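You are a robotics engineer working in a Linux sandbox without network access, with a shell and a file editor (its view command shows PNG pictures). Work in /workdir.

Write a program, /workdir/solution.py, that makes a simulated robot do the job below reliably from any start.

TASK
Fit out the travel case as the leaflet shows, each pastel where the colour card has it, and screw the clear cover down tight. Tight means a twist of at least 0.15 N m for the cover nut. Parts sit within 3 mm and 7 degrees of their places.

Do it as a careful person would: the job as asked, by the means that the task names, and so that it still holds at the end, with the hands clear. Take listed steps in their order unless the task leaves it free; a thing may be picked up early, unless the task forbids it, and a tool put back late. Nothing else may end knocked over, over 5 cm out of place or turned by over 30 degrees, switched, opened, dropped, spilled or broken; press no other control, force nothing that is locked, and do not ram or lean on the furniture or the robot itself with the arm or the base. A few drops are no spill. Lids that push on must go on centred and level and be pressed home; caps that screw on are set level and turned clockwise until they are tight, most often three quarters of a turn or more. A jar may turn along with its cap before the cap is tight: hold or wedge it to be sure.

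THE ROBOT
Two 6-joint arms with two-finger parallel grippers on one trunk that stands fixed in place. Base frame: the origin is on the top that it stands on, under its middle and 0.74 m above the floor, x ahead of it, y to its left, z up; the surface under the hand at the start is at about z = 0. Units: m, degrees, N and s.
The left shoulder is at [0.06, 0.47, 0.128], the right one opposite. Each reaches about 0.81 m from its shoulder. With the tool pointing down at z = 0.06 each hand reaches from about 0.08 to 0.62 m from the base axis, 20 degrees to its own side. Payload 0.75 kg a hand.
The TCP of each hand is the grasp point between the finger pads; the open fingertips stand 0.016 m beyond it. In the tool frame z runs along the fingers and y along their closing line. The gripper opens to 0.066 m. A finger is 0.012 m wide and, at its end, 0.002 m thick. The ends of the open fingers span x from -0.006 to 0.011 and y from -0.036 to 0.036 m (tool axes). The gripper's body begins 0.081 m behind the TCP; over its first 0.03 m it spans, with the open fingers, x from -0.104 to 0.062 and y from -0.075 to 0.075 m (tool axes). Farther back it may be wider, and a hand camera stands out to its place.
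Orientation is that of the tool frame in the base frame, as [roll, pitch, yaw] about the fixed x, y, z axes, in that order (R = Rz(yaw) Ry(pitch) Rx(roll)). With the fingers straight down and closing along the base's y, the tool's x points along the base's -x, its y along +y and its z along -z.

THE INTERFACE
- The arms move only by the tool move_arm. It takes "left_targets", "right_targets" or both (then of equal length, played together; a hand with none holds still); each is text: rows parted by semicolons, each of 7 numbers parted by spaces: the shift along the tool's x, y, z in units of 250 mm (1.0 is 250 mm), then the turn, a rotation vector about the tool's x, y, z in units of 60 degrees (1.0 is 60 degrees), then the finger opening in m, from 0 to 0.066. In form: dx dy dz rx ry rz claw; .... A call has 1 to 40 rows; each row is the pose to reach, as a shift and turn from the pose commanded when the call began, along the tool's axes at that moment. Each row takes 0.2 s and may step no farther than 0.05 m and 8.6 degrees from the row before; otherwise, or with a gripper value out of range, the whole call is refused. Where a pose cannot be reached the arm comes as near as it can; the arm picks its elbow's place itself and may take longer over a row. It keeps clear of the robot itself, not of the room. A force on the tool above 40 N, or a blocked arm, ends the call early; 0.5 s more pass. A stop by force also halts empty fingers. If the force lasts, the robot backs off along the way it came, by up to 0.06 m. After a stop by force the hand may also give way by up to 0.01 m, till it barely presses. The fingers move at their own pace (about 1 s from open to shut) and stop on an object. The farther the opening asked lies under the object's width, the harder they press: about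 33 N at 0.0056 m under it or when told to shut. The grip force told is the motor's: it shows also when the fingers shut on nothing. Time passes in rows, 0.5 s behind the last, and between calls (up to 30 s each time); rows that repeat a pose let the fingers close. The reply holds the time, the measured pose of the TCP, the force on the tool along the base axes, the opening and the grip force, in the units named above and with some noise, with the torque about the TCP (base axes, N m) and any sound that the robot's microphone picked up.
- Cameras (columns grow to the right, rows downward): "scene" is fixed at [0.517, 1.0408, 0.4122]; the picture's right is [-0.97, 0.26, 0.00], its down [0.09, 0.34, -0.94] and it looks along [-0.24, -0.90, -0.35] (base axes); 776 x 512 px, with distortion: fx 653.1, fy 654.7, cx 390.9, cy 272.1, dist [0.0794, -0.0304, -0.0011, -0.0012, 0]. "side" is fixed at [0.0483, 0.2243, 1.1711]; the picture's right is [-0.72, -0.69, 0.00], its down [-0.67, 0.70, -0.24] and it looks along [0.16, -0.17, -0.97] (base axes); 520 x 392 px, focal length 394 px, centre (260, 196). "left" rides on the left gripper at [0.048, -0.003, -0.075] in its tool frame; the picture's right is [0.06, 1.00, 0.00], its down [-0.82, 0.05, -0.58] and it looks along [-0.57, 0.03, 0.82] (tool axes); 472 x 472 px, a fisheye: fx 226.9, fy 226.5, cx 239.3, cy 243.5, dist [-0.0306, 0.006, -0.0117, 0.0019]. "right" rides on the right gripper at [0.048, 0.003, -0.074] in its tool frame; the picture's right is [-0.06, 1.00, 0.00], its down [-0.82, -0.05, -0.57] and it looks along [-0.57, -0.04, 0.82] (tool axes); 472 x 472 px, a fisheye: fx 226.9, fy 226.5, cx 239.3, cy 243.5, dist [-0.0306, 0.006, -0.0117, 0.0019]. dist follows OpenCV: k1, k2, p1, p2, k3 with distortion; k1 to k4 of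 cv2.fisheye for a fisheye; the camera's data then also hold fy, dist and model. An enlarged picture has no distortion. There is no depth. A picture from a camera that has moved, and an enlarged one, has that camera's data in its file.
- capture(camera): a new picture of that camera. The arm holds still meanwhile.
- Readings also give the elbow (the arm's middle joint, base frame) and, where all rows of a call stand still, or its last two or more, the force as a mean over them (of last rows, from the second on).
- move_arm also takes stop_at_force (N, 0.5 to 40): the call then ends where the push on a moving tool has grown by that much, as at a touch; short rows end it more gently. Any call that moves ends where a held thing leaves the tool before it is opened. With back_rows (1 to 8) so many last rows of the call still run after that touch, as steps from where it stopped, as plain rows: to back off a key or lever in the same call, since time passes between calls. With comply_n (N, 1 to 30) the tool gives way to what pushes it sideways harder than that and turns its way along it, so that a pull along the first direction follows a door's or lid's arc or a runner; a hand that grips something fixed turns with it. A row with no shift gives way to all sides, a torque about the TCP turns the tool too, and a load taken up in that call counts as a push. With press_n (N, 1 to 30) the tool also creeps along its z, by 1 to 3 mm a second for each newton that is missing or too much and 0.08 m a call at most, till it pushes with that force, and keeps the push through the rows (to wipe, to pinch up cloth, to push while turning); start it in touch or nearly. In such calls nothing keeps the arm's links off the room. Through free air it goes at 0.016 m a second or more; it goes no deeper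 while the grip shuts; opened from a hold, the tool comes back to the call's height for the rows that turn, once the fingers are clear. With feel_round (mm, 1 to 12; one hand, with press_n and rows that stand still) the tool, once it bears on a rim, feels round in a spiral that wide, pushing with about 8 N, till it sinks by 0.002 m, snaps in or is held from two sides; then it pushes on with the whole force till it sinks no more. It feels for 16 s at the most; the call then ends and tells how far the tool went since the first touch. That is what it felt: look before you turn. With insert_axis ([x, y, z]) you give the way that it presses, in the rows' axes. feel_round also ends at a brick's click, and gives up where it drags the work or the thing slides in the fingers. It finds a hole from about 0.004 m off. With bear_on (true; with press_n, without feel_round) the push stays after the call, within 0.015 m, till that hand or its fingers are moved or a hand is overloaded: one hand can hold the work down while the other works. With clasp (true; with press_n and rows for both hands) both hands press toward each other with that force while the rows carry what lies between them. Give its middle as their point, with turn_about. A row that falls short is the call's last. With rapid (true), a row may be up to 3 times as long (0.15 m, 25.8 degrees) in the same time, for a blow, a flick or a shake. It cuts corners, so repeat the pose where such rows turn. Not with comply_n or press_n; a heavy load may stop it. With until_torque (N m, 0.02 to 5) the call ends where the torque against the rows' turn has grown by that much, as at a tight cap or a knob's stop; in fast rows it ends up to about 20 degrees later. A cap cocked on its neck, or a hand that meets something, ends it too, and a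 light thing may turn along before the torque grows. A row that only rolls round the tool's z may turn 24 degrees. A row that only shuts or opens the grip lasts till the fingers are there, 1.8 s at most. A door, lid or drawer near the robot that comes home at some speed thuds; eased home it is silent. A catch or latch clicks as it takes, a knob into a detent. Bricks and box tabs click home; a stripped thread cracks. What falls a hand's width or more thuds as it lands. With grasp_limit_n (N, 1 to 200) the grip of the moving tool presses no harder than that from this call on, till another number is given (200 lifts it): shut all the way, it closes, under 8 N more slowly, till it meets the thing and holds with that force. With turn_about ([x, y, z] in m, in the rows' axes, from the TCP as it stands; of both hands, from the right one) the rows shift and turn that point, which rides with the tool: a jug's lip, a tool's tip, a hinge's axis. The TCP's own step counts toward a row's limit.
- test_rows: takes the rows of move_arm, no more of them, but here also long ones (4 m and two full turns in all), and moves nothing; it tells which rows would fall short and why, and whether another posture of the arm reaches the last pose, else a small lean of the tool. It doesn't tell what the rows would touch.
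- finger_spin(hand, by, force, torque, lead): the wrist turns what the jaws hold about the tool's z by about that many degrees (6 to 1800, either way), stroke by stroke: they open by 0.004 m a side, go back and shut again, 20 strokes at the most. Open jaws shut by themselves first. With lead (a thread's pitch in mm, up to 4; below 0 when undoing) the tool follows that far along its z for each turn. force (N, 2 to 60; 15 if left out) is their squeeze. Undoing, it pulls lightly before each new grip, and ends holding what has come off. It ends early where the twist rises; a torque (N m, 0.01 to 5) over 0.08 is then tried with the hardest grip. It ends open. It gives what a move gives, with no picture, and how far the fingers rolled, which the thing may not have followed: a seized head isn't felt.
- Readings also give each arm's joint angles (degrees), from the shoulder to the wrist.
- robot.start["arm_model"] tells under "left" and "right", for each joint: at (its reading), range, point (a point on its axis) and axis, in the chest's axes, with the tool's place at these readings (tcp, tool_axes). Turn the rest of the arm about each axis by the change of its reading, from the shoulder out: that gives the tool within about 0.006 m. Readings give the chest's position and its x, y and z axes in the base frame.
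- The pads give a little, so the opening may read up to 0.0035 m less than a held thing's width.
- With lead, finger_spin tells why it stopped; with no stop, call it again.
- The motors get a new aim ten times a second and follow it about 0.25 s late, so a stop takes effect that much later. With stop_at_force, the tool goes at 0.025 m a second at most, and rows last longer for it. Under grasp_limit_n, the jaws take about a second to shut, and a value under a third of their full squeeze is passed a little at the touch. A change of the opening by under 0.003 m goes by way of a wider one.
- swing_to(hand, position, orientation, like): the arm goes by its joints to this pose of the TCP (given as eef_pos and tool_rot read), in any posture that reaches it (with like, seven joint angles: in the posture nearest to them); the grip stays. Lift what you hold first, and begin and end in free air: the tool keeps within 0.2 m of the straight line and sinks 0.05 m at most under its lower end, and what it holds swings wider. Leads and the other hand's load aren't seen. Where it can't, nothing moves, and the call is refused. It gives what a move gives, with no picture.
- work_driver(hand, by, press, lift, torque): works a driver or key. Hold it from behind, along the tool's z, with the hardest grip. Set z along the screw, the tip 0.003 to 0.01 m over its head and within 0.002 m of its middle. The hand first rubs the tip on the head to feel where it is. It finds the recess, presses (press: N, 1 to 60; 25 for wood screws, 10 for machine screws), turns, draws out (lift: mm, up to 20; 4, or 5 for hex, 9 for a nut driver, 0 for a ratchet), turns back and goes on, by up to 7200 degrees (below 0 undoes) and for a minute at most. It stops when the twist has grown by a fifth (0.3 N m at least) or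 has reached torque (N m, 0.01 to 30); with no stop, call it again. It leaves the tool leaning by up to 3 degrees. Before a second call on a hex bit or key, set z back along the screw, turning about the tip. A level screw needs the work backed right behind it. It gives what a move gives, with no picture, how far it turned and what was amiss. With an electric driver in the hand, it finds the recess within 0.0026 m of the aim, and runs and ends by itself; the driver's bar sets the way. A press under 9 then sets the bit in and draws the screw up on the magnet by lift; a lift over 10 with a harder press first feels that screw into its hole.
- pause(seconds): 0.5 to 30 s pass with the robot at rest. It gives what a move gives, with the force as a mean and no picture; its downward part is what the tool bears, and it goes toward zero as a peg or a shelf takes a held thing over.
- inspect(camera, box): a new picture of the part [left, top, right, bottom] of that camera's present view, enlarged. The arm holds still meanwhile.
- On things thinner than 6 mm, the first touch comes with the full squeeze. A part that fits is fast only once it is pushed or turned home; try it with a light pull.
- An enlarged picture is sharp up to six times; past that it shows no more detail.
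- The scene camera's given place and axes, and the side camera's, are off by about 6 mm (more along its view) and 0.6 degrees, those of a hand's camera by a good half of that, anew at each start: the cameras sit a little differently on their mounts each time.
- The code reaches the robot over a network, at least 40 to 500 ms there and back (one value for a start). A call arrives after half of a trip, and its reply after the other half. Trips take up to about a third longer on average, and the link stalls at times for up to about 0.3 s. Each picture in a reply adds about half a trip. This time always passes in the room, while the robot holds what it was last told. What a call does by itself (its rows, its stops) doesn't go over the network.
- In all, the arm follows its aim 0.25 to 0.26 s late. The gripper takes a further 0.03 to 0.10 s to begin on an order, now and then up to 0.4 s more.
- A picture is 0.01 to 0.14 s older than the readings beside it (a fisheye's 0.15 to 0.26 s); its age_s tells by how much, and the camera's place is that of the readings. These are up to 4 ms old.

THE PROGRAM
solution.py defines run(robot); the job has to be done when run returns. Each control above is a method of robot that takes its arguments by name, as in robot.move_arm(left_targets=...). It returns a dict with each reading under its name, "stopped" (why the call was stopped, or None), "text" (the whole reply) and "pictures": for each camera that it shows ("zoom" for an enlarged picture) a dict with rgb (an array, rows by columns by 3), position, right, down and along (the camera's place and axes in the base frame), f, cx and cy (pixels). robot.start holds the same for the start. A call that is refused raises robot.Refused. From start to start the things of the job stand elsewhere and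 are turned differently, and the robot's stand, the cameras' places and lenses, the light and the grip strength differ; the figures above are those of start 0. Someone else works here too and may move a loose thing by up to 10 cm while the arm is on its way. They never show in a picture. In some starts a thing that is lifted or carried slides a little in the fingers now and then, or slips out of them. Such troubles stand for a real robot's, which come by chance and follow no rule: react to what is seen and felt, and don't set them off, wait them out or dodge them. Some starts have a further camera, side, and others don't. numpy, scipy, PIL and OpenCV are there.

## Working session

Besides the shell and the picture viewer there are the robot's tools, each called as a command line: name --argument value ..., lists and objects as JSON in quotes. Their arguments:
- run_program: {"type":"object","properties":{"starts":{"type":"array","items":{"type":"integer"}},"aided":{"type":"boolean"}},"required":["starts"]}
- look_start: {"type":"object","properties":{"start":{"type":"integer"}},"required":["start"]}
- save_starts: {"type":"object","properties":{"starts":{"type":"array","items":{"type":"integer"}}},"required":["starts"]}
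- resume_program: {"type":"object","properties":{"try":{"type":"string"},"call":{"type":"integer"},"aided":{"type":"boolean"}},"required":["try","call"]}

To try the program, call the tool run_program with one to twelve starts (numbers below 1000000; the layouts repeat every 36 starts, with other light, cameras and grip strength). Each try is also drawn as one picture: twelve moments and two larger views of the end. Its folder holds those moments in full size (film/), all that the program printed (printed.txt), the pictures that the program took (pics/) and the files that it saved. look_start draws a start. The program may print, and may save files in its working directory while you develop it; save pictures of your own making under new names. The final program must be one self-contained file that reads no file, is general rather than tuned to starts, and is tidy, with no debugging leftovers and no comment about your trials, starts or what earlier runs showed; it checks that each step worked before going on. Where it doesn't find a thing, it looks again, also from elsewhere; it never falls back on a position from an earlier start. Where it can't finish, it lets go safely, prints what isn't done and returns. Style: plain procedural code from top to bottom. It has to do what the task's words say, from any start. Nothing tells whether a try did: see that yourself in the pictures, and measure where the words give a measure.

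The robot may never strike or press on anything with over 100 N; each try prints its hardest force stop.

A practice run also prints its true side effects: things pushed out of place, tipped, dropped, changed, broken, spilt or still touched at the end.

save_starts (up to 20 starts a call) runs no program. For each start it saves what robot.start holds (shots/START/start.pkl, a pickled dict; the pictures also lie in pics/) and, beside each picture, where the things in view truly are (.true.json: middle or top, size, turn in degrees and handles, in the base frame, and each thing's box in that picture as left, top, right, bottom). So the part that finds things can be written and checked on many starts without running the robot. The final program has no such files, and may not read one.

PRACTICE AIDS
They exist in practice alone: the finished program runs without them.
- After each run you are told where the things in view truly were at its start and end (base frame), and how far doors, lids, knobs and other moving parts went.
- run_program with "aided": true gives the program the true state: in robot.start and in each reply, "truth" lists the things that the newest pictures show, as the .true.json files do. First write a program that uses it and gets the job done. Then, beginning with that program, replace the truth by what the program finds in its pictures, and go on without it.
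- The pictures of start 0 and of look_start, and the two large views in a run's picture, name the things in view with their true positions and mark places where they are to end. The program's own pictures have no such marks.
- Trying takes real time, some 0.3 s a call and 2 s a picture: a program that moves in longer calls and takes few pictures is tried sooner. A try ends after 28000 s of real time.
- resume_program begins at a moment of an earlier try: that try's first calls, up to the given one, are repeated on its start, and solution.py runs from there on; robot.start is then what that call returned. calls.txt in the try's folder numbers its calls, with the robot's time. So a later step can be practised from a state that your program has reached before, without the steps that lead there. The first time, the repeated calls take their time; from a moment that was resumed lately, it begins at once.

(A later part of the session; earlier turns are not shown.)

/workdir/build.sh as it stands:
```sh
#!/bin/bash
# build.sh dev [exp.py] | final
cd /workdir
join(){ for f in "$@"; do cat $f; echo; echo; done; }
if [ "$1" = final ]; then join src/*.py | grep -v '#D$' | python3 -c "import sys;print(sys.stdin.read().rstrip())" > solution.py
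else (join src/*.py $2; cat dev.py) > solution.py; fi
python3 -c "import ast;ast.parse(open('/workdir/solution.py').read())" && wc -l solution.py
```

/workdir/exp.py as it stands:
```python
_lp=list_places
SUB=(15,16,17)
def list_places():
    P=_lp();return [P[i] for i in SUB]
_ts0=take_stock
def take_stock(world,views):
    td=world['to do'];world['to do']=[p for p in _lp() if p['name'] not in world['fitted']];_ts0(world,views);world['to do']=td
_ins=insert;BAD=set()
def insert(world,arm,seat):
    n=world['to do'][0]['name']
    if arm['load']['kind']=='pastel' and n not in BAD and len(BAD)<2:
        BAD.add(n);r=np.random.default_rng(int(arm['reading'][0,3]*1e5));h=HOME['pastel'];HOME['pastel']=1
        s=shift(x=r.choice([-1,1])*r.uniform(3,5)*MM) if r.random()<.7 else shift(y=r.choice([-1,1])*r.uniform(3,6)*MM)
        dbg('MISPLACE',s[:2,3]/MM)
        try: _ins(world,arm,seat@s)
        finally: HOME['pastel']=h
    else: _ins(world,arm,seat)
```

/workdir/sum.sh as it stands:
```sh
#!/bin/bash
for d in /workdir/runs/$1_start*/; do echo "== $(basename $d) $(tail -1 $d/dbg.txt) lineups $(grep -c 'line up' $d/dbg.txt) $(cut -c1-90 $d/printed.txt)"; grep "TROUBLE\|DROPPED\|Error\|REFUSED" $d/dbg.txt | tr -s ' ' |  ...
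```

run_program --starts '[50,51,52,53,54,60,62,63,64,67,68,70]' --aided false

```text
start 50: the program ran to its end; ended at 1911 s after 1041 calls; force stops 0; side effects: none; picture: runs/033_start50/film.png
truly, at the start (base frame, m): case divider middle [0.196, 0.1, 0.015], turned 0.0 degrees; case divider middle [0.23, 0.1, 0.015], turned 0.0 degrees; case divider middle [0.264, 0.1, 0.015], turned 0.0 degrees; yellow half stick middle [0.365, -0.28, 0.012], turned -5.0 degrees; orange half stick middle [0.32, -0.151, 0.012], turned -127.0 degrees; red half stick middle [0.364, -0.072, 0.008], turned -1.0 degrees; pink half stick middle [0.171, -0.207, 0.008], turned 176.0 degrees; purple half stick middle [0.183, -0.321, 0.008], turned 30.0 degrees; blue half stick middle [0.113, -0.1, 0.008], turned 175.0 degrees; teal half stick middle [0.408, -0.208, 0.012], turned 25.0 degrees; green half stick middle [0.315, -0.219, 0.012], turned -165.0 degrees; brown half stick middle [0.542, -0.352, 0.008], turned -179.0 degrees; white half stick middle [0.131, 0.023, 0.008], turned -59.0 degrees; grey half stick middle [0.303, -0.312, 0.012], turned 10.0 degrees; black half stick middle [0.354, -0.393, 0.008], turned 22.0 degrees; clear case cover middle [0.388, 0.466, 0.011], turned 97.0 degrees
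truly, at the end (base frame, m): case divider middle [0.385, 0.034, 0.018], turned 90.0 degrees; case divider middle [0.385, 0.1, 0.018], turned 90.0 degrees; case divider middle [0.386, 0.166, 0.018], turned 90.0 degrees; yellow half stick middle [0.42, 0.198, 0.018], turned 89.0 degrees; orange half stick middle [0.386, 0.199, 0.018], turned -90.0 degrees; red half stick middle [0.351, 0.199, 0.018], turned 89.0 degrees; pink half stick middle [0.42, 0.133, 0.018], turned -90.0 degrees; purple half stick middle [0.386, 0.133, 0.018], turned 89.0 degrees; blue half stick middle [0.352, 0.133, 0.018], turned -91.0 degrees; teal half stick middle [0.419, 0.068, 0.018], turned 89.0 degrees; green half stick middle [0.385, 0.068, 0.018], turned -90.0 degrees; brown half stick middle [0.351, 0.068, 0.018], turned -91.0 degrees; white half stick middle [0.417, 0.0, 0.018], turned -90.0 degrees; grey half stick middle [0.385, 0.002, 0.018], turned 89.0 degrees; black half stick middle [0.35, 0.002, 0.018], turned 90.0 degrees; clear case cover middle [0.384, 0.1, 0.041], turned 89.0 degrees

start 51: the program ran to its end; ended at 1714 s after 847 calls; force stops 0; side effects: none; picture: runs/033_start51/film.png
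truly, at the start (base frame, m): case divider middle [0.196, 0.1, 0.015], turned 0.0 degrees; case divider middle [0.23, 0.1, 0.015], turned 0.0 degrees; case divider middle [0.264, 0.1, 0.015], turned 0.0 degrees; yellow half stick middle [0.109, -0.05, 0.008], turned 115.0 degrees; orange half stick middle [0.512, 0.084, 0.008], turned 96.0 degrees; red half stick middle [0.426, -0.3, 0.012], turned -93.0 degrees; pink half stick middle [0.501, -0.133, 0.008], turned -99.0 degrees; purple half stick middle [0.174, -0.177, 0.008], turned -106.0 degrees; blue half stick middle [0.174, -0.279, 0.008], turned 56.0 degrees; teal half stick middle [0.269, -0.103, 0.012], turned 179.0 degrees; green half stick middle [0.321, -0.43, 0.008], turned 6.0 degrees; brown half stick middle [0.19, -0.009, 0.008], turned 100.0 degrees; white half stick middle [0.517, -0.231, 0.008], turned 169.0 degrees; grey half stick middle [0.22, -0.381, 0.008], turned -1.0 degrees; black half stick middle [0.442, -0.373, 0.008], turned 70.0 degrees; clear case cover middle [0.37, 0.478, 0.011], turned 169.0 degrees
truly, at the end (base frame, m): case divider middle [0.385, 0.034, 0.018], turned 90.0 degrees; case divider middle [0.385, 0.1, 0.018], turned 90.0 degrees; case divider middle [0.385, 0.166, 0.018], turned 90.0 degrees; yellow half stick middle [0.42, 0.199, 0.018], turned 91.0 degrees; orange half stick middle [0.385, 0.199, 0.018], turned 90.0 degrees; red half stick middle [0.352, 0.199, 0.018], turned -90.0 degrees; pink half stick middle [0.42, 0.132, 0.018], turned -90.0 degrees; purple half stick middle [0.386, 0.133, 0.018], turned 89.0 degrees; blue half stick middle [0.351, 0.133, 0.018], turned 90.0 degrees; teal half stick middle [0.419, 0.068, 0.018], turned 89.0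 degrees; green half stick middle [0.386, 0.068, 0.018], turned 89.0 degrees; brown half stick middle [0.351, 0.067, 0.018], turned 90.0 degrees; white half stick middle [0.419, 0.002, 0.018], turned -90.0 degrees; grey half stick middle [0.385, 0.002, 0.018], turned -89.0 degrees; black half stick middle [0.35, 0.002, 0.018], turned 90.0 degrees; clear case cover middle [0.385, 0.1, 0.041], turned 90.0 degrees

start 52: the program ran to its end; ended at 1932 s after 991 calls; force stops 0; side effects: none; picture: runs/033_start52/film.png
truly, at the start (base frame, m): case divider middle [0.196, 0.1, 0.015], turned 0.0 degrees; case divider middle [0.23, 0.1, 0.015], turned 0.0 degrees; case divider middle [0.264, 0.1, 0.015], turned 0.0 degrees; yellow half stick middle [0.272, -0.389, 0.008], turned -137.0 degrees; orange half stick middle [0.288, -0.131, 0.012], turned 95.0 degrees; red half stick middle [0.565, -0.359, 0.008], turned -131.0 degrees; pink half stick middle [0.513, 0.008, 0.008], turned 64.0 degrees; purple half stick middle [0.097, -0.169, 0.008], turned -114.0 degrees; blue half stick middle [0.408, -0.28, 0.012], turned 160.0 degrees; teal half stick middle [0.558, -0.298, 0.008], turned -175.0 degrees; green half stick middle [0.41, -0.227, 0.012], turned -15.0 degrees; brown half stick middle [0.513, -0.124, 0.008], turned 109.0 degrees; white half stick middle [0.079, -0.085, 0.008], turned 72.0 degrees; grey half stick middle [0.148, 0.0, 0.008], turned -169.0 degrees; black half stick middle [0.282, -0.19, 0.012], turned 10.0 degrees; clear case cover middle [0.324, 0.479, 0.011], turned 24.0 degrees
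truly, at the end (base frame, m): case divider middle [0.385, 0.033, 0.018], turned 89.0 degrees; case divider middle [0.385, 0.1, 0.018], turned 89.0 degrees; case divider middle [0.385, 0.166, 0.018], turned 89.0 degrees; yellow half stick middle [0.42, 0.197, 0.018], turned -90.0 degrees; orange half stick middle [0.386, 0.197, 0.018], turned -91.0 degrees; red half stick middle [0.351, 0.199, 0.018], turned -91.0 degrees; pink half stick middle [0.42, 0.131, 0.018], turned 89.0 degrees; purple half stick middle [0.386, 0.133, 0.018], turned -91.0 degrees; blue half stick middle [0.352, 0.132, 0.018], turned 90.0 degrees; teal half stick middle [0.419, 0.065, 0.018], turned -91.0 degrees; green half stick middle [0.386, 0.067, 0.018], turned -91.0 degrees; brown half stick middle [0.351, 0.066, 0.018], turned 89.0 degrees; white half stick middle [0.418, 0.001, 0.018], turned 90.0 degrees; grey half stick middle [0.385, 0.001, 0.018], turned -90.0 degrees; black half stick middle [0.351, 0.001, 0.018], turned 88.0 degrees; clear case cover middle [0.386, 0.098, 0.041], turned 90.0 degrees

start 53: the program ran to its end; ended at 1688 s after 845 calls; force stops 0; side effects: none; picture: runs/033_start53/film.png
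truly, at the start (base frame, m): case divider middle [0.196, 0.1, 0.015], turned 0.0 degrees; case divider middle [0.23, 0.1, 0.015], turned 0.0 degrees; case divider middle [0.264, 0.1, 0.015], turned 0.0 degrees; yellow half stick middle [0.538, -0.082, 0.008], turned 32.0 degrees; orange half stick middle [0.195, -0.017, 0.008], turned 2.0 degrees; red half stick middle [0.062, -0.081, 0.008], turned 66.0 degrees; pink half stick middle [0.54, -0.143, 0.008], turned 0.0 degrees; purple half stick middle [0.556, -0.201, 0.008], turned 76.0 degrees; blue half stick middle [0.334, -0.078, 0.008], turned -8.0 degrees; teal half stick middle [0.549, -0.323, 0.008], turned -148.0 degrees; green half stick middle [0.287, -0.228, 0.012], turned 23.0 degrees; brown half stick middle [0.179, -0.301, 0.008], turned -26.0 degrees; white half stick middle [0.127, -0.245, 0.008], turned -152.0 degrees; grey half stick middle [0.41, -0.393, 0.008], turned -42.0 degrees; black half stick middle [0.478, -0.39, 0.008], turned -111.0 degrees; clear case cover middle [0.339, 0.476, 0.011], turned 106.0 degrees
truly, at the end (base frame, m): case divider middle [0.384, 0.033, 0.018], turned 90.0 degrees; case divider middle [0.385, 0.099, 0.018], turned 90.0 degrees; case divider middle [0.385, 0.166, 0.018], turned 90.0 degrees; yellow half stick middle [0.42, 0.198, 0.018], turned 89.0 degrees; orange half stick middle [0.385, 0.198, 0.018], turned -90.0 degrees; red half stick middle [0.351, 0.199, 0.018], turned 89.0 degrees; pink half stick middle [0.419, 0.132, 0.018], turned 90.0 degrees; purple half stick middle [0.385, 0.132, 0.018], turned 89.0 degrees; blue half stick middle [0.351, 0.133, 0.018], turned -91.0 degrees; teal half stick middle [0.419, 0.066, 0.018], turned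 -91.0 degrees; green half stick middle [0.385, 0.067, 0.018], turned 90.0 degrees; brown half stick middle [0.351, 0.068, 0.018], turned -91.0 degrees; white half stick middle [0.419, 0.001, 0.018], turned -90.0 degrees; grey half stick middle [0.384, 0.0, 0.018], turned 89.0 degrees; black half stick middle [0.351, 0.001, 0.018], turned -91.0 degrees; clear case cover middle [0.385, 0.098, 0.041], turned 90.0 degrees

start 54: the program ran to its end; ended at 1847 s after 928 calls; force stops 0; side effects: none; picture: runs/033_start54/film.png
truly, at the start (base frame, m): case divider middle [0.196, 0.1, 0.015], turned 0.0 degrees; case divider middle [0.23, 0.1, 0.015], turned 0.0 degrees; case divider middle [0.264, 0.1, 0.015], turned 0.0 degrees; yellow half stick middle [0.422, -0.301, 0.012], turned -69.0 degrees; orange half stick middle [0.426, -0.384, 0.008], turned -153.0 degrees; red half stick middle [0.266, -0.26, 0.012], turned 119.0 degrees; pink half stick middle [0.523, -0.35, 0.008], turned 77.0 degrees; purple half stick middle [0.3, -0.388, 0.008], turned -69.0 degrees; blue half stick middle [0.151, -0.054, 0.008], turned 74.0 degrees; teal half stick middle [0.12, -0.347, 0.008], turned -78.0 degrees; green half stick middle [0.201, -0.08, 0.008], turned 76.0 degrees; brown half stick middle [0.2, -0.302, 0.008], turned -126.0 degrees; white half stick middle [0.099, -0.211, 0.008], turned -116.0 degrees; grey half stick middle [0.518, -0.094, 0.008], turned -76.0 degrees; black half stick middle [0.493, -0.208, 0.008], turned -126.0 degrees; clear case cover middle [0.298, 0.45, 0.011], turned -57.0 degrees
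truly, at the end (base frame, m): case divider middle [0.384, 0.035, 0.018], turned 90.0 degrees; case divider middle [0.385, 0.101, 0.018], turned 90.0 degrees; case divider middle [0.385, 0.167, 0.018], turned 90.0 degrees; yellow half stick middle [0.418, 0.2, 0.018], turned -90.0 degrees; orange half stick middle [0.384, 0.2, 0.018], turned -90.0 degrees; red half stick middle [0.351, 0.2, 0.018], turned 89.0 degrees; pink half stick middle [0.419, 0.133, 0.018], turned 89.0 degrees; purple half stick middle [0.386, 0.133, 0.018], turned -90.0 degrees; blue half stick middle [0.351, 0.134, 0.018], turned 90.0 degrees; teal half stick middle [0.418, 0.068, 0.018], turned 89.0 degrees; green half stick middle [0.383, 0.069, 0.018], turned 90.0 degrees; brown half stick middle [0.35, 0.068, 0.018], turned -91.0 degrees; white half stick middle [0.419, 0.002, 0.018], turned -90.0 degrees; grey half stick middle [0.384, 0.002, 0.018], turned -91.0 degrees; black half stick middle [0.35, 0.002, 0.018], turned -91.0 degrees; clear case cover middle [0.385, 0.101, 0.041], turned -90.0 degrees

start 60: the program ran to its end; ended at 1879 s after 931 calls; force stops 0; side effects: none; picture: runs/033_start60/film.png
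truly, at the start (base frame, m): case divider middle [0.196, 0.1, 0.015], turned 0.0 degrees; case divider middle [0.23, 0.1, 0.015], turned 0.0 degrees; case divider middle [0.264, 0.1, 0.015], turned 0.0 degrees; yellow half stick middle [0.257, -0.302, 0.012], turned 79.0 degrees; orange half stick middle [0.297, -0.313, 0.012], turned -72.0 degrees; red half stick middle [0.496, -0.118, 0.008], turned 121.0 degrees; pink half stick middle [0.371, -0.395, 0.008], turned -180.0 degrees; purple half stick middle [0.394, -0.166, 0.012], turned -134.0 degrees; blue half stick middle [0.29, -0.41, 0.008], turned 8.0 degrees; teal half stick middle [0.49, -0.269, 0.008], turned 10.0 degrees; green half stick middle [0.067, -0.127, 0.008], turned 38.0 degrees; brown half stick middle [0.145, -0.09, 0.008], turned 94.0 degrees; white half stick middle [0.208, -0.225, 0.008], turned -12.0 degrees; grey half stick middle [0.472, -0.365, 0.008], turned -88.0 degrees; black half stick middle [0.359, -0.268, 0.012], turned 141.0 degrees; clear case cover middle [0.32, 0.465, 0.011], turned 36.0 degrees
truly, at the end (base frame, m): case divider middle [0.386, 0.035, 0.018], turned 90.0 degrees; case divider middle [0.386, 0.101, 0.018], turned 90.0 degrees; case divider middle [0.386, 0.167, 0.018], turned 90.0 degrees; yellow half stick middle [0.42, 0.2, 0.018], turned 90.0 degrees; orange half stick middle [0.386, 0.2, 0.018], turned -90.0 degrees; red half stick middle [0.352, 0.2, 0.018], turned 90.0 degrees; pink half stick middle [0.42, 0.133, 0.018], turned -89.0 degrees; purple half stick middle [0.386, 0.133, 0.018], turned -90.0 degrees; blue half stick middle [0.352, 0.133, 0.018], turned 90.0 degrees; teal half stick middle [0.42, 0.069, 0.018], turned 90.0 degrees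; green half stick middle [0.385, 0.068, 0.018], turned 90.0 degrees; brown half stick middle [0.351, 0.069, 0.018], turned 90.0 degrees; white half stick middle [0.421, 0.003, 0.018], turned 90.0 degrees; grey half stick middle [0.387, 0.003, 0.018], turned -90.0 degrees; black half stick middle [0.353, 0.002, 0.018], turned -90.0 degrees; clear case cover middle [0.386, 0.1, 0.041], turned 90.0 degrees

start 62: the program ran to its end; ended at 2122 s after 933 calls; force stops 0; side effects: none; picture: runs/033_start62/film.png
truly, at the start (base frame, m): case divider middle [0.196, 0.15, 0.015], turned 0.0 degrees; case divider middle [0.23, 0.15, 0.015], turned 0.0 degrees; case divider middle [0.264, 0.15, 0.015], turned 0.0 degrees; yellow half stick middle [0.106, 0.059, 0.008], turned 80.0 degrees; orange half stick middle [0.157, 0.067, 0.008], turned 110.0 degrees; red half stick middle [0.236, 0.013, 0.008], turned -33.0 degrees; pink half stick middle [0.351, -0.121, 0.012], turned 149.0 degrees; purple half stick middle [0.407, -0.153, 0.012], turned 76.0 degrees; blue half stick middle [0.503, 0.01, 0.008], turned -99.0 degrees; teal half stick middle [0.507, -0.268, 0.008], turned -160.0 degrees; green half stick middle [0.209, -0.205, 0.008], turned 10.0 degrees; brown half stick middle [0.133, -0.193, 0.008], turned -107.0 degrees; white half stick middle [0.339, -0.358, 0.008], turned -113.0 degrees; grey half stick middle [0.485, -0.126, 0.008], turned -78.0 degrees; black half stick middle [0.151, -0.019, 0.008], turned -1.0 degrees; clear case cover middle [0.278, 0.46, 0.011], turned 6.0 degrees
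truly, at the end (base frame, m): case divider middle [0.385, 0.083, 0.018], turned 90.0 degrees; case divider middle [0.385, 0.15, 0.018], turned 89.0 degrees; case divider middle [0.386, 0.215, 0.018], turned 89.0 degrees; yellow half stick middle [0.42, 0.247, 0.018], turned 89.0 degrees; orange half stick middle [0.386, 0.249, 0.018], turned 89.0 degrees; red half stick middle [0.352, 0.249, 0.018], turned -91.0 degrees; pink half stick middle [0.42, 0.182, 0.018], turned -90.0 degrees; purple half stick middle [0.385, 0.182, 0.018], turned 89.0 degrees; blue half stick middle [0.351, 0.182, 0.018], turned -90.0 degrees; teal half stick middle [0.419, 0.116, 0.018], turned -90.0 degrees; green half stick middle [0.385, 0.116, 0.018], turned 89.0 degrees; brown half stick middle [0.351, 0.116, 0.018], turned 89.0 degrees; white half stick middle [0.419, 0.051, 0.018], turned 89.0 degrees; grey half stick middle [0.384, 0.05, 0.018], turned -91.0 degrees; black half stick middle [0.351, 0.05, 0.018], turned -90.0 degrees; clear case cover middle [0.385, 0.148, 0.041], turned -91.0 degrees

start 63: the program ran to its end; ended at 1800 s after 946 calls; force stops 0; side effects: none; picture: runs/033_start63/film.png
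truly, at the start (base frame, m): case divider middle [0.196, 0.1, 0.015], turned 0.0 degrees; case divider middle [0.23, 0.1, 0.015], turned 0.0 degrees; case divider middle [0.264, 0.1, 0.015], turned 0.0 degrees; yellow half stick middle [0.407, -0.13, 0.012], turned 42.0 degrees; orange half stick middle [0.502, -0.203, 0.008], turned -119.0 degrees; red half stick middle [0.118, 0.087, 0.008], turned 174.0 degrees; pink half stick middle [0.508, -0.324, 0.008], turned 85.0 degrees; purple half stick middle [0.167, -0.028, 0.008], turned 120.0 degrees; blue half stick middle [0.354, -0.391, 0.008], turned -116.0 degrees; teal half stick middle [0.253, -0.154, 0.012], turned 97.0 degrees; green half stick middle [0.241, -0.027, 0.008], turned -77.0 degrees; brown half stick middle [0.234, -0.381, 0.008], turned -27.0 degrees; white half stick middle [0.122, -0.245, 0.008], turned 108.0 degrees; grey half stick middle [0.505, 0.095, 0.008], turned 95.0 degrees; black half stick middle [0.411, -0.251, 0.012], turned 171.0 degrees; clear case cover middle [0.383, 0.448, 0.011], turned -97.0 degrees
truly, at the end (base frame, m): case divider middle [0.384, 0.033, 0.018], turned 90.0 degrees; case divider middle [0.385, 0.099, 0.018], turned 90.0 degrees; case divider middle [0.386, 0.165, 0.018], turned 90.0 degrees; yellow half stick middle [0.419, 0.198, 0.018], turned 90.0 degrees; orange half stick middle [0.386, 0.198, 0.018], turned -90.0 degrees; red half stick middle [0.352, 0.198, 0.018], turned 89.0 degrees; pink half stick middle [0.419, 0.131, 0.018], turned 90.0 degrees; purple half stick middle [0.386, 0.131, 0.018], turned 90.0 degrees; blue half stick middle [0.351, 0.133, 0.018], turned -90.0 degrees; teal half stick middle [0.419, 0.065, 0.018],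 turned 90.0 degrees; green half stick middle [0.385, 0.067, 0.018], turned -90.0 degrees; brown half stick middle [0.351, 0.067, 0.018], turned -90.0 degrees; white half stick middle [0.417, 0.0, 0.018], turned 90.0 degrees; grey half stick middle [0.385, 0.0, 0.018], turned 90.0 degrees; black half stick middle [0.351, 0.001, 0.018], turned -91.0 degrees; clear case cover middle [0.385, 0.099, 0.041], turned -91.0 degrees

start 64: the program ran to its end; ended at 1718 s after 884 calls; force stops 0; side effects: none; picture: runs/033_start64/film.png
truly, at the start (base frame, m): case divider middle [0.196, 0.1, 0.015], turned 0.0 degrees; case divider middle [0.23, 0.1, 0.015], turned 0.0 degrees; case divider middle [0.264, 0.1, 0.015], turned 0.0 degrees; yellow half stick middle [0.407, -0.284, 0.012], turned -40.0 degrees; orange half stick middle [0.323, -0.393, 0.008], turned -114.0 degrees; red half stick middle [0.28, -0.151, 0.012], turned -91.0 degrees; pink half stick middle [0.183, -0.326, 0.008], turned -34.0 degrees; purple half stick middle [0.502, -0.239, 0.008], turned -77.0 degrees; blue half stick middle [0.395, -0.23, 0.012], turned 17.0 degrees; teal half stick middle [0.153, -0.219, 0.008], turned -172.0 degrees; green half stick middle [0.121, -0.074, 0.008], turned 93.0 degrees; brown half stick middle [0.262, -0.26, 0.012], turned 173.0 degrees; white half stick middle [0.516, -0.083, 0.008], turned 25.0 degrees; grey half stick middle [0.241, -0.023, 0.008], turned 98.0 degrees; black half stick middle [0.353, -0.29, 0.012], turned -78.0 degrees; clear case cover middle [0.283, 0.451, 0.011], turned -159.0 degrees
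truly, at the end (base frame, m): case divider middle [0.384, 0.035, 0.018], turned 90.0 degrees; case divider middle [0.384, 0.101, 0.018], turned 90.0 degrees; case divider middle [0.385, 0.167, 0.018], turned 90.0 degrees; yellow half stick middle [0.418, 0.2, 0.018], turned -90.0 degrees; orange half stick middle [0.384, 0.2, 0.018], turned -90.0 degrees; red half stick middle [0.351, 0.199, 0.018], turned 90.0 degrees; pink half stick middle [0.419, 0.133, 0.018], turned -90.0 degrees; purple half stick middle [0.384, 0.134, 0.018], turned -90.0 degrees; blue half stick middle [0.351, 0.134, 0.018], turned 90.0 degrees; teal half stick middle [0.418, 0.068, 0.018], turned 90.0 degrees; green half stick middle [0.384, 0.069, 0.018], turned 90.0 degrees; brown half stick middle [0.351, 0.069, 0.018], turned -90.0 degrees; white half stick middle [0.419, 0.003, 0.018], turned 90.0 degrees; grey half stick middle [0.384, 0.003, 0.018], turned 90.0 degrees; black half stick middle [0.351, 0.002, 0.018], turned -90.0 degrees; clear case cover middle [0.385, 0.101, 0.041], turned -90.0 degrees

start 67: the program ran to its end; ended at 1887 s after 930 calls; force stops 0; side effects: none; picture: runs/033_start67/film.png
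truly, at the start (base frame, m): case divider middle [0.146, 0.15, 0.015], turned 0.0 degrees; case divider middle [0.18, 0.15, 0.015], turned 0.0 degrees; case divider middle [0.214, 0.15, 0.015], turned 0.0 degrees; yellow half stick middle [0.349, -0.224, 0.012], turned 113.0 degrees; orange half stick middle [0.299, -0.126, 0.012], turned -156.0 degrees; red half stick middle [0.432, -0.288, 0.008], turned 7.0 degrees; pink half stick middle [0.238, -0.076, 0.012], turned -61.0 degrees; purple half stick middle [0.471, 0.097, 0.008], turned 88.0 degrees; blue half stick middle [0.103, -0.299, 0.008], turned 17.0 degrees; teal half stick middle [0.283, -0.23, 0.012], turned -159.0 degrees; green half stick middle [0.255, -0.375, 0.008], turned 32.0 degrees; brown half stick middle [0.492, -0.334, 0.008], turned 0.0 degrees; white half stick middle [0.211, -0.216, 0.012], turned 78.0 degrees; grey half stick middle [0.082, 0.177, 0.008], turned -142.0 degrees; black half stick middle [0.433, -0.089, 0.008], turned -15.0 degrees; clear case cover middle [0.267, 0.488, 0.011], turned 104.0 degrees
truly, at the end (base frame, m): case divider middle [0.335, 0.083, 0.018], turned 90.0 degrees; case divider middle [0.335, 0.149, 0.018], turned 90.0 degrees; case divider middle [0.335, 0.215, 0.018], turned 90.0 degrees; yellow half stick middle [0.369, 0.248, 0.018], turned 90.0 degrees; orange half stick middle [0.335, 0.247, 0.018], turned -90.0 degrees; red half stick middle [0.301, 0.247, 0.018], turned 90.0 degrees; pink half stick middle [0.367, 0.183, 0.018], turned -90.0 degrees; purple half stick middle [0.335, 0.183, 0.018], turned 90.0 degrees; blue half stick middle [0.3, 0.182, 0.018], turned -90.0 degrees; teal half stick middle [0.369, 0.117, 0.018], turned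 90.0 degrees; green half stick middle [0.334, 0.116, 0.018], turned 90.0 degrees; brown half stick middle [0.301, 0.117, 0.018], turned 90.0 degrees; white half stick middle [0.369, 0.051, 0.018], turned 90.0 degrees; grey half stick middle [0.334, 0.049, 0.018], turned -91.0 degrees; black half stick middle [0.3, 0.049, 0.018], turned 90.0 degrees; clear case cover middle [0.335, 0.148, 0.041], turned 90.0 degrees

start 68: the program ran to its end; ended at 2186 s after 1046 calls; force stops 0; side effects: none; picture: runs/033_start68/film.png
truly, at the start (base frame, m): case divider middle [0.146, 0.15, 0.015], turned 0.0 degrees; case divider middle [0.18, 0.15, 0.015], turned 0.0 degrees; case divider middle [0.214, 0.15, 0.015], turned 0.0 degrees; yellow half stick middle [0.154, 0.0, 0.008], turned -139.0 degrees; orange half stick middle [0.491, 0.057, 0.008], turned 32.0 degrees; red half stick middle [0.251, -0.248, 0.012], turned 18.0 degrees; pink half stick middle [0.316, -0.198, 0.012], turned -124.0 degrees; purple half stick middle [0.305, -0.057, 0.012], turned 0.0 degrees; blue half stick middle [0.177, -0.342, 0.008], turned 54.0 degrees; teal half stick middle [0.224, -0.195, 0.012], turned -119.0 degrees; green half stick middle [0.434, -0.197, 0.008], turned 114.0 degrees; brown half stick middle [0.446, -0.299, 0.008], turned -90.0 degrees; white half stick middle [0.211, -0.085, 0.012], turned -167.0 degrees; grey half stick middle [0.301, -0.36, 0.008], turned -176.0 degrees; black half stick middle [0.024, -0.225, 0.008], turned 137.0 degrees; clear case cover middle [0.215, 0.496, 0.011], turned -86.0 degrees
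truly, at the end (base frame, m): case divider middle [0.334, 0.084, 0.018], turned 90.0 degrees; case divider middle [0.336, 0.15, 0.018], turned 89.0 degrees; case divider middle [0.336, 0.216, 0.018], turned 90.0 degrees; yellow half stick middle [0.371, 0.25, 0.018], turned -90.0 degrees; orange half stick middle [0.337, 0.25, 0.018], turned 89.0 degrees; red half stick middle [0.302, 0.251, 0.018], turned 90.0 degrees; pink half stick middle [0.37, 0.182, 0.018], turned -90.0 degrees; purple half stick middle [0.336, 0.183, 0.018], turned 90.0 degrees; blue half stick middle [0.302, 0.183, 0.018], turned 89.0 degrees; teal half stick middle [0.37, 0.116, 0.018], turned -90.0 degrees; green half stick middle [0.335, 0.118, 0.018], turned -90.0 degrees; brown half stick middle [0.301, 0.118, 0.018], turned -90.0 degrees; white half stick middle [0.367, 0.052, 0.018], turned -91.0 degrees; grey half stick middle [0.334, 0.052, 0.018], turned -90.0 degrees; black half stick middle [0.299, 0.052, 0.018], turned 89.0 degrees; clear case cover middle [0.334, 0.152, 0.041], turned -91.0 degrees

start 70: the program ran to its end; ended at 1886 s after 946 calls; force stops 0; side effects: none; picture: runs/033_start70/film.png
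truly, at the start (base frame, m): case divider middle [0.146, 0.1, 0.015], turned 0.0 degrees; case divider middle [0.18, 0.1, 0.015], turned 0.0 degrees; case divider middle [0.214, 0.1, 0.015], turned 0.0 degrees; yellow half stick middle [0.212, -0.137, 0.012], turned 44.0 degrees; orange half stick middle [0.461, 0.018, 0.008], turned 56.0 degrees; red half stick middle [0.238, -0.424, 0.008], turned -38.0 degrees; pink half stick middle [0.006, -0.268, 0.008], turned 8.0 degrees; purple half stick middle [-0.009, -0.132, 0.008], turned -172.0 degrees; blue half stick middle [0.12, -0.028, 0.008], turned -90.0 degrees; teal half stick middle [0.134, -0.286, 0.008], turned 144.0 degrees; green half stick middle [0.444, -0.069, 0.008], turned 114.0 degrees; brown half stick middle [0.363, -0.169, 0.012], turned -171.0 degrees; white half stick middle [0.349, -0.239, 0.012], turned -25.0 degrees; grey half stick middle [0.1, -0.128, 0.008], turned -105.0 degrees; black half stick middle [0.334, -0.305, 0.012], turned 47.0 degrees; clear case cover middle [0.229, 0.443, 0.011], turned 98.0 degrees
truly, at the end (base frame, m): case divider middle [0.336, 0.035, 0.018], turned 90.0 degrees; case divider middle [0.337, 0.101, 0.018], turned 90.0 degrees; case divider middle [0.337, 0.167, 0.018], turned 90.0 degrees; yellow half stick middle [0.371, 0.2, 0.018], turned 90.0 degrees; orange half stick middle [0.337, 0.199, 0.018], turned 90.0 degrees; red half stick middle [0.302, 0.2, 0.018], turned 90.0 degrees; pink half stick middle [0.371, 0.134, 0.018], turned 91.0 degrees; purple half stick middle [0.337, 0.135, 0.018], turned -90.0 degrees; blue half stick middle [0.302, 0.133, 0.018], turned -90.0 degrees; teal half stick middle [0.371, 0.068, 0.018], turned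 -90.0 degrees; green half stick middle [0.336, 0.069, 0.018], turned 90.0 degrees; brown half stick middle [0.302, 0.068, 0.018], turned -91.0 degrees; white half stick middle [0.37, 0.003, 0.018], turned 90.0 degrees; grey half stick middle [0.336, 0.003, 0.018], turned -90.0 degrees; black half stick middle [0.302, 0.003, 0.018], turned 90.0 degrees; clear case cover middle [0.335, 0.1, 0.041], turned 90.0 degrees
```

```bash
cd /workdir; ./sum.sh 033; for d in runs/033_*; do echo $d; grep "TWISTS\|SEAT nut" $d/dbg.txt | tr -s ' ' | cut -c1-150; done
```

```text
== 033_start50 1041 real time 1762 cpu 87 lineups 21 
772 TROUBLE the pastel is not where it was
== 033_start51 847 real time 1590 cpu 66 lineups 18 
359 TROUBLE the pastel is not where it was
== 033_start52 991 real time 1755 cpu 68 lineups 19 
128 TROUBLE not seated
236 TROUBLE the pastel is not where it was
== 033_start53 845 real time 1551 cpu 61 lineups 18 
== 033_start54 928 real time 1692 cpu 67 lineups 20 
440 TROUBLE the pastel is not where it was
== 033_start60 931 real time 1706 cpu 61 lineups 18 
== 033_start62 933 real time 1908 cpu 70 lineups 23 
423 TROUBLE the pastel does not go home
== 033_start63 946 real time 1675 cpu 67 lineups 19 
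171 TROUBLE the pastel is not where it was
== 033_start64 884 real time 1595 cpu 62 lineups 18 
== 033_start67 930 real time 1786 cpu 72 lineups 19 
140 TROUBLE the divider slipped out of the fingers
140 DROPPED [149.45 145.64 56.47] [147.42 147.28 4.68] 0.0
== 033_start68 1046 real time 1928 cpu 74 lineups 19 
307 TROUBLE the pastel is not where it was
716 TROUBLE the arm can't reach there
== 033_start70 946 real time 1785 cpu 74 lineups 18 
203 TROUBLE the fingers missed the pastel
runs/033_start50
946 TWISTS 33.3 0.26 56.2 [ 4.38 -1.27] 0.04 [0.03 0.24 0.17 0.26 0.31 0.27]
953 SEAT nut 0.69 [ 1.33 0.99 1.58 -0.04 0.27 0.01]
1033 TWISTS 33.0 0.28 59.1 [5.15 0.43] 0.04 [0.2 0.28 0.31 0.28]
1040 SEAT nut 0.76 [-1.49 0.03 1.96 -0.13 0.34 -0.01]
runs/033_start51
743 TWISTS 32.6 0.26 55.5 [ 4.84 -0.51] 0.03 [0.14 0.17 0.26 0.26 0.33]
750 SEAT nut 0.86 [ 0.29 1.36 1.48 -0.37 -0.08 0.02]
839 TWISTS 33.1 0.28 55.9 [4.03 0.69] 0.06 [0.18 0.28 0.23 0.33 0.36]
846 SEAT nut 0.76 [-0.61 -0.2 1.67 -0.07 -0.5 0. ]
runs/033_start52
840 TWISTS 32.6 0.28 58.5 [-0.67 -0.21] 0.08 [ 0. -0.02 0.21 0.28 0.33 0.32]
847 SEAT nut 0.79 [ 0.93 -0.35 1.49 -0.39 0.35 0.04]
958 TWISTS 32.1 0.24 58.6 [4.43 0.27] 0.06 [0.19 0.24 0.28 0.3 0.24 0.18 0.12 0.07 0.03 0.19]
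972 TWISTS 31.8 0.24 54.5 [-2.53 -0.01] 0.06 [ 0.21 0.15 0.06 -0.11 0.09 0.15 0.21 0.17]
983 TWISTS 32.0 0.27 57.1 [-0.15 -0.6 ] 0.05 [0.12 0.05 0.1 0.23 0.27]
990 SEAT nut 0.78 [ 0.08 -0.89 0.26 0.53 -0.15 0. ]
runs/033_start53
745 TWISTS 33.2 0.28 57.5 [3.11 0.75] 0.08 [0.21 0.22 0.2 0.11 0.1 0.1 0.18 0.28 0.33 0.39]
752 SEAT nut 0.76 [ 0.31 -0.83 0.85 0.03 -0.69 -0.02]
837 TWISTS 33.3 0.26 57.3 [ 2.4 -0.49] 0.06 [0.13 0.17 0.17 0.26 0.29 0.29]
844 SEAT nut 0.82 [-0.33 -1.08 0.32 0.3 -0.48 -0.01]
runs/033_start54
829 TWISTS 31.1 0.28 57.7 [3.67 0.15] 0.06 [0.06 0.1 0.2 0.2 0.21 0.3 0.29 0.28]
836 SEAT nut 0.79 [-0.07 1.44 1.06 -0.38 -0.62 0.01]
920 TWISTS 31.0 0.26 54.6 [ 6.56 -1.28] 0.07 [0.08 0.14 0.18 0.26 0.28 0.33]
927 SEAT nut 0.76 [-0.44 -0.97 0.86 0.19 -0.41 -0.01]
runs/033_start60
777 TWISTS 26.7 0.28 57.0 [ 5.15 -0.69] 0.04 [0.22 0.28 0.25 0.28 0.32]
784 SEAT nut 0.85 [ 0.83 1.04 1.03 -0.81 -0.11 0. ]
890 TWISTS 27.0 0.12 59.5 [-3.86 -1.61] 0.06 [0.1 0.11 0.17 0.12 0.17 0.08 0.02 0.04]
901 TWISTS 27.1 0.18 58.1 [-4.12 -1.57] 0.06 [0.11 0.21 0.2 0.12 0.05]
915 TWISTS 27.0 0.25 59.9 [-4.29 0.41] 0.06 [-0.05 0.16 0.19 0.25 0.32 0.27 0.09 0.12]
923 TWISTS 26.8 0.27 58.5 [1.9 0.14] 0.06 [0.17 0.29]
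930 SEAT nut 0.84 [ 1.34 -0.77 -0.07 -0.29 0.41 -0.01]
runs/033_start62
828 TWISTS 31.9 0.23 58.2 [3.64 0.46] 0.08 [0.22 0.23 0.19 0.1 0.08 0.05 0.08 0.22 0.25 0.26]
838 TWISTS 31.2 0.26 57.3 [0.58 0.58] 0.07 [0.14 0.02 0.2 0.28]
845 SEAT nut 0.71 [ 0.86 0.23 0.97 -0.01 0.49 -0.01]
925 TWISTS 31.0 0.26 60.3 [3.65 0.86] 0.06 [0.15 0.23 0.24 0.34 0.3 0.27]
932 SEAT nut 0.8 [-0.67 -0.09 1.68 -0.46 -0.47 0. ]
runs/033_start63
809 TWISTS 25.8 0.2 56.9 [-2.5 -1.85] 0.06 [0.11 0.2 0.18 0.24 0.21 0.28 0.21 0.07 0.14]
821 TWISTS 26.4 0.24 55.8 [-4.56 -1.98] 0.07 [0.19 0.26 0.2 0.09 0.08]
834 TWISTS 25.9 0.26 56.9 [-4.41 -2.09] 0.08 [0.12 0.24 0.27 0.23 0.05 0.11]
841 SEAT nut 0.79 [ 0.83 -0.15 1.03 -0.21 -0.06 0.01]
930 TWISTS 26.7 0.17 58.6 [6.05 1.76] 0.09 [0.14 0.19 0.25 0.17 0.15 0.12 0.09 0.12]
938 TWISTS 25.6 0.27 55.8 [-1.4 1.39] 0.07 [0.31 0.27]
945 SEAT nut 0.84 [-1.22 0.74 0.82 -0.03 -0.01 0.01]
runs/033_start64
763 TWISTS 29.9 0.24 57.8 [ 1.27 -0.29] 0.08 [0.14 0.24 0.27 0.19 0.27 0.19 0.16 0.1 0.08 0.12]
776 TWISTS 30.1 0.28 56.2 [ 0.61 -0.7 ] 0.07 [0.16 0.18 0.12 0.06 0.02 0.14 0.2 0.29]
783 SEAT nut 0.83 [-0.87 1.08 1.05 -0.18 0.32 -0.01]
870 TWISTS 29.9 0.24 57.0 [-1.43 -1.89] 0.09 [0.19 0.24 0.27 0.25 0.22 0.22 0.11 0.12]
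876 TWISTS 29.5 0.26 56.6 [-1.18 -0.3 ] 0.06 [0.17]
883 SEAT nut 0.86 [-0.13 0.99 0.34 0.11 -0.46 -0.04]
runs/033_start67
802 TWISTS 32.9 0.27 56.3 [ 5.08 -0.81] 0.03 [0.11 0.07 0.15 0.23 0.27 0.32 0.27]
809 SEAT nut 0.74 [-0.5 -0.16 1.35 -0.42 -0.65 -0. ]
911 TWISTS 32.9 0.2 55.8 [6.43 0.13] 0.08 [0.04 0.07 0.15 0.17 0.2 0.27 0.27]
922 TWISTS 32.9 0.26 56.0 [ 0.55 -0.43] 0.07 [0.19 0.12 0.04 0.15 0.26]
929 SEAT nut 0.82 [ 0.04 -1.56 0.84 -0.01 -0.18 0. ]
runs/033_start68
890 TWISTS 28.1 0.25 57.5 [5.95 0.52] 0.02 [0.08 0.06 0.25 0.18 0.24 0.27 0.29 0.25]
901 TWISTS 28.0 0.26 57.6 [-0.08 1.39] 0.04 [0.12 0.14 0.24 0.28]
908 SEAT nut 0.79 [ 0.98 -0.39 1.51 -0.18 -0.62 -0. ]
1017 TWISTS 27.7 0.24 57.9 [3.27 0.39] 0.1 [ 0.1 0.14 0.14 0.12 0.08 -0.01 0.11 0.24 0.24 0.3 ]
1031 TWISTS 27.5 0.24 59.1 [1. 0.41] 0.08 [ 0.09 0. -0.01 0.12 0.26 0.24 0.2 0.22 0.1 0.06]
1038 TWISTS 27.8 0.26 59.6 [-0.05 0.55] 0.07 [0.24]
1045 SEAT nut 0.86 [ 0.62 0.79 0.39 -0.76 0.54 -0.01]
runs/033_start70
806 TWISTS 33.0 0.25 58.6 [3.31 0.5 ] 0.07 [0.19 0.25 0.26 0.2 0.09 0.05 0.04 0.13 0.29 0.25]
812 TWISTS 32.6 0.26 56.7 [ 0.35 -0.52] 0.06 [0.19]
819 SEAT nut 0.84 [ 0.93 0.45 0.82 -0.04 0.21 0.01]
924 TWISTS 33.5 0.23 55.0 [ 4.88 -3.26] 0.05 [0.16 0.17 0.07 0.09 0.14 0.2 0.23 0.25 0.3 0.23]
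938 TWISTS 33.0 0.3 55.0 [-3.85 -0.45] 0.05 [ 0.11 -0.05 0.12 0.26 0.3 0.26 0.34]
945 SEAT nut 0.73 [ 1.2 0.57 0.7 0.03 -0.18 -0.01]
```

View /workdir/runs/033_start50/film.png

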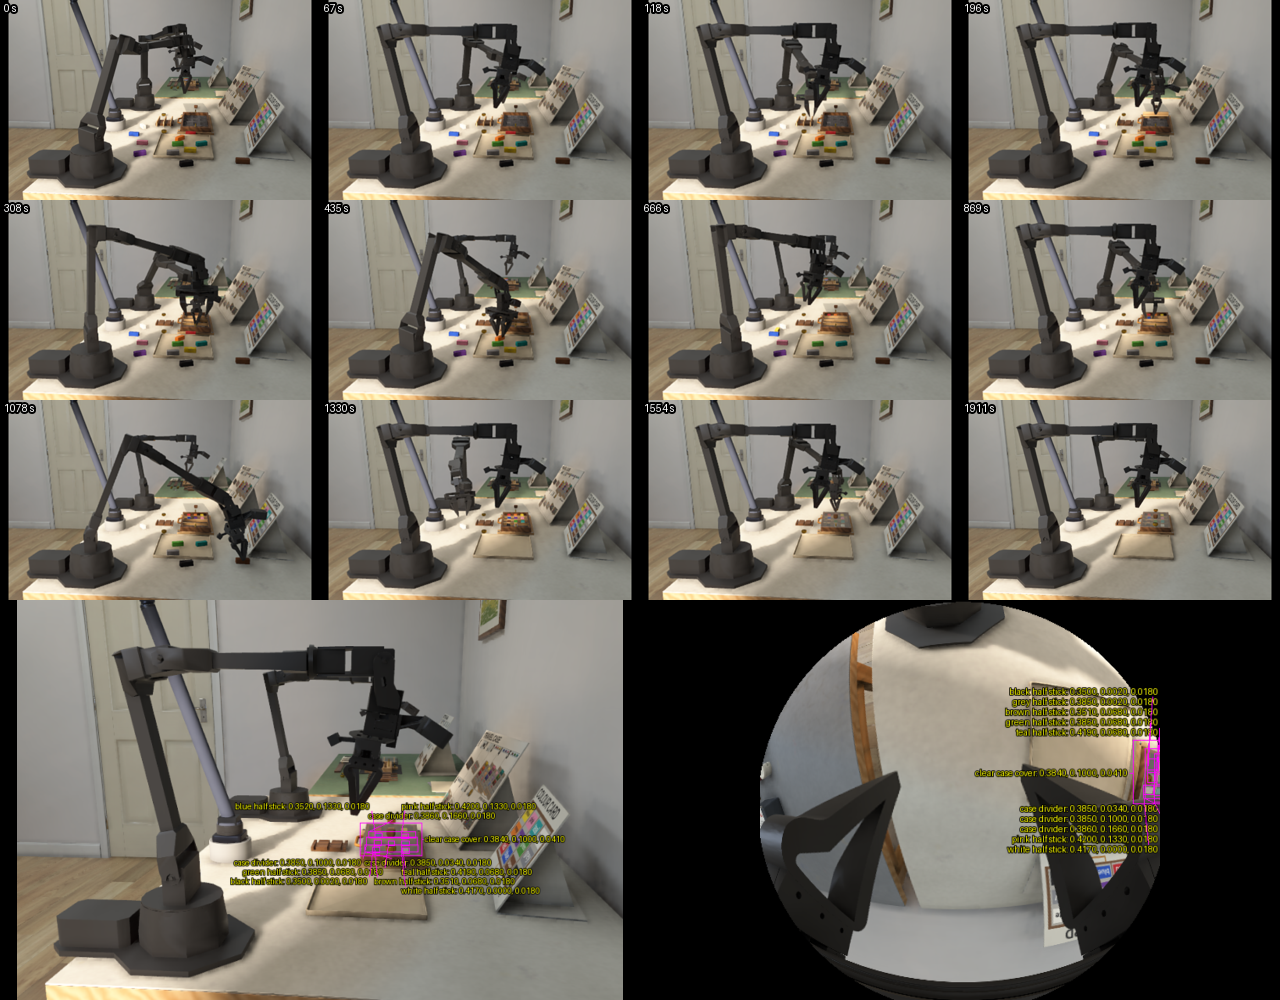

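```bash
cd /workdir && cat runs/033_*/dbg.txt | grep "SOUND" | cut -d' ' -f2- | cut -c1-80 | sort | uniq -c | sort -rn | head; python3 - <<'E'
import pickle,glob,re,collections
c=collections.Counter()
for d in sorted(glob.glob('runs/033_*')):
    L=pickle.load(open(d+'/log.pkl','rb'))
    mx=0
    for n,k,r in L:
        if isinstance(r,dict):
            for w in ('crack','thud','click'):
                if w in r.get('text',''): c[d[-2:],w]+=1
            mx=max(mx,*[sum(x*x for x in r[h+'_force'])**.5 for h in('left','right') if h+'_force' in r],0)
    print(d,round(mx,1),end='; ')
print(c)
E
./build.sh final && grep -n "dbg\|KEEP\|LOG\|#D" solution.py; grep -n '#' solution.py; tail -110 solution.py
```

```text
runs/033_start50 14.3; runs/033_start51 14.2; runs/033_start52 12.7; runs/033_start53 14.7; runs/033_start54 11.8; runs/033_start60 11.9; runs/033_start62 13.9; runs/033_start63 15.7; runs/033_start64 11.7; runs/033_start67 13.9; runs/033_start68 13.6; runs/033_start70 12.7; Counter()
1499 solution.py
31:# ---------------------------------------------------------------- geometry
90:# ---------------------------------------------------------------- the arm as a model
91:# Joints, in radians: waist, shoulder (from upright), elbow, forearm roll, wrist pitch, tool roll.
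143:# ---------------------------------------------------------------- moving
322:# ---------------------------------------------------------------- fitting known shapes to pictures
323:# A view is a picture with its lens, its camera pose and, as "free", each pixel's distance from what hides the scene.
324:# Edges are rows of a point and its direction. Boxes are rows of x, x, y, y, z, z and a number for the material.
464:# ---------------------------------------------------------------- the shapes of the things, each about its foot's middle
582:# ---------------------------------------------------------------- views and calibration
676:# ---------------------------------------------------------------- finding the things
914:# ---------------------------------------------------------------- choosing grips and ways
1079:# ---------------------------------------------------------------- looking the table over
1159:# ---------------------------------------------------------------- measuring a part from close by
1241:# ---------------------------------------------------------------- taking up and setting down
1318:# ---------------------------------------------------------------- screwing
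1397:# ---------------------------------------------------------------- the job
        if norm(off[:2]) > 4 * MM:
            raise Trouble("the nut is not on its stud")
        if tight and off[2] < 3.2 * MM:
            return True
    return False


# ---------------------------------------------------------------- the job

def list_places():
    """The places to fill, in the leaflet's order, with their poses in the case's frame."""
    places = [{"kind": "divider", "name": f"divider {k + 1}", "seat": flat(0, y, SLOT_FLOOR)} for k, y in enumerate(SLOT_Y)]
    places += [{"kind": "pastel", "name": f"pastel {k % 3 + 1} of bay {k // 3 + 1}", "field": k,
                "seat": flat(x, y, POCKET_FLOOR, np.pi / 2)} for k, (y, x) in enumerate(itertools.product(BAY_Y, ROW_X))]
    places += [{"kind": "cover", "name": "the cover", "seat": flat(0, 0, CASE_TOP, np.pi / 2)}]
    return places + [{"kind": "nut", "name": f"nut {k + 1}", "seat": flat(0, y, CASE_TOP + SIZE["cover"][2])} for k, y in enumerate(STUD_Y)]


def plan(world, thing, place):
    """The arm, the grip and the goal for the thing's next move, and whether that is its last."""
    room, kind = obstacles(world, thing), thing["kind"]
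    goals = [world["case"] @ place["seat"] @ turn("z", yaw * DEG) for yaw in range(0, 360, 30 if kind == "nut" else 180)]
    firsts, lasts = holds(world, room, kind, thing["pose"]), holds(world, room, kind, goals[0])
    direct = direct_move(room, [hold for hold in firsts if hold[2]["fits"]], goals)
    by_table = move_by_table(room, firsts, [hold for hold in lasts if hold[2]["fits"]]) if direct[0] > 3 else [np.inf]
    if min(direct[0], by_table[0]) == np.inf:
        raise Trouble(f"no grip takes the {kind} to its place")
    return (*direct[1:], True) if direct[0] < by_table[0] + 2.5 else (*by_table[1:], False)


def check_seat(world, arm, thing, seat):
    """Tells whether the thing sits at its place. If it doesn't, it stays among the loose things."""
    off, tilt = look_at_seat(world, arm, thing, seat)
    return norm(off) < 2.6 * MM and norm(tilt) < 5.5 * DEG


def advance(world, place):
    """Move the part for this place once. Tells whether it is home now."""
    for arm in world["arms"]:
        if arm["load"]:
            lay_down(world, arm, arm["load"]["pose"])
    if not world["stock taken"] or not choices(world, place):
        take_stock(world, look_around(world))
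    if not choices(world, place):
        raise Trouble("it is nowhere in sight")
    thing = min(choices(world, place), key=lambda thing: apart(thing["pose"], world["case"] @ place["seat"]))
    arm, grip, goal, last = plan(world, thing, place)
    arm["opening"] = max(grip["opening"], 0.04)
    travel(world, arm, raised(thing["pose"] @ grip["approach"], 0.075))
    if not in_case(world, thing["pose"]):
        look_at(world, arm, thing)
    if all(other is not thing for other in choices(world, place)):
        return False
    take_up(world, arm, thing, grip)
    if not last:
        lay_down(world, arm, goal)
        return False
    seat = inv(world["case"]) @ goal
    insert(world, arm, seat)
    if thing["kind"] == "nut":
        if not screw_down(world, arm, seat):
            print(f"Not done for certain: {place['name']} is on its stud, but may not be tight.")
    else:
        let_go(world, arm)
        if not check_seat(world, arm, thing, seat):
            return False
    corners = points_on(MARK[thing["kind"]], place["seat"])
    world["fitted"][place["name"]] = np.r_[np.c_[corners.min(0) - MM, corners.max(0) + MM].ravel(), 0][None]
    take_off_list(world["loose"], thing)
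    return True


def fill(world, place):
    """Fill a place. After any trouble the table is looked over again."""
    reason = "it does not sit right"
    for _ in range(10):
        try:
            if advance(world, place):
                return
        except (Trouble, world["refused"]) as trouble:
            reason, world["stock taken"] = trouble, False
            for arm in world["arms"]:
                if arm["load"] and isinstance(trouble, Dropped):
                    world["loose"].append(arm["load"])
                    arm["load"] = None
    raise Stuck(reason)


def run(robot):
    world = {"arms": [new_arm(name, robot) for name in ("left", "right")], "to do": list_places(), "fitted": {}, "vacant": [],
             "refused": robot.Refused}
    for arm in world["arms"]:
        note(arm, robot.start)
        lose_step(arm)
    try:
        for arm in world["arms"][::-1]:
            swing(arm, resting_pose(arm))
        take_stock(world, survey(world))
        while world["to do"]:
            fill(world, world["to do"][0])
            world["to do"].pop(0)
    except (Trouble, Stuck, robot.Refused) as trouble:
        print(f"Stopped: {trouble}. Not done: {', '.join(place['name'] for place in world['to do'])}.")
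    for arm in world["arms"]:
        try:
            if arm["load"]:
                lay_down(world, arm, arm["load"]["pose"])
            park(arm)
        except (Trouble, robot.Refused) as trouble:
            print(f"The {arm['name']} hand could not get clear: {trouble}.")
```

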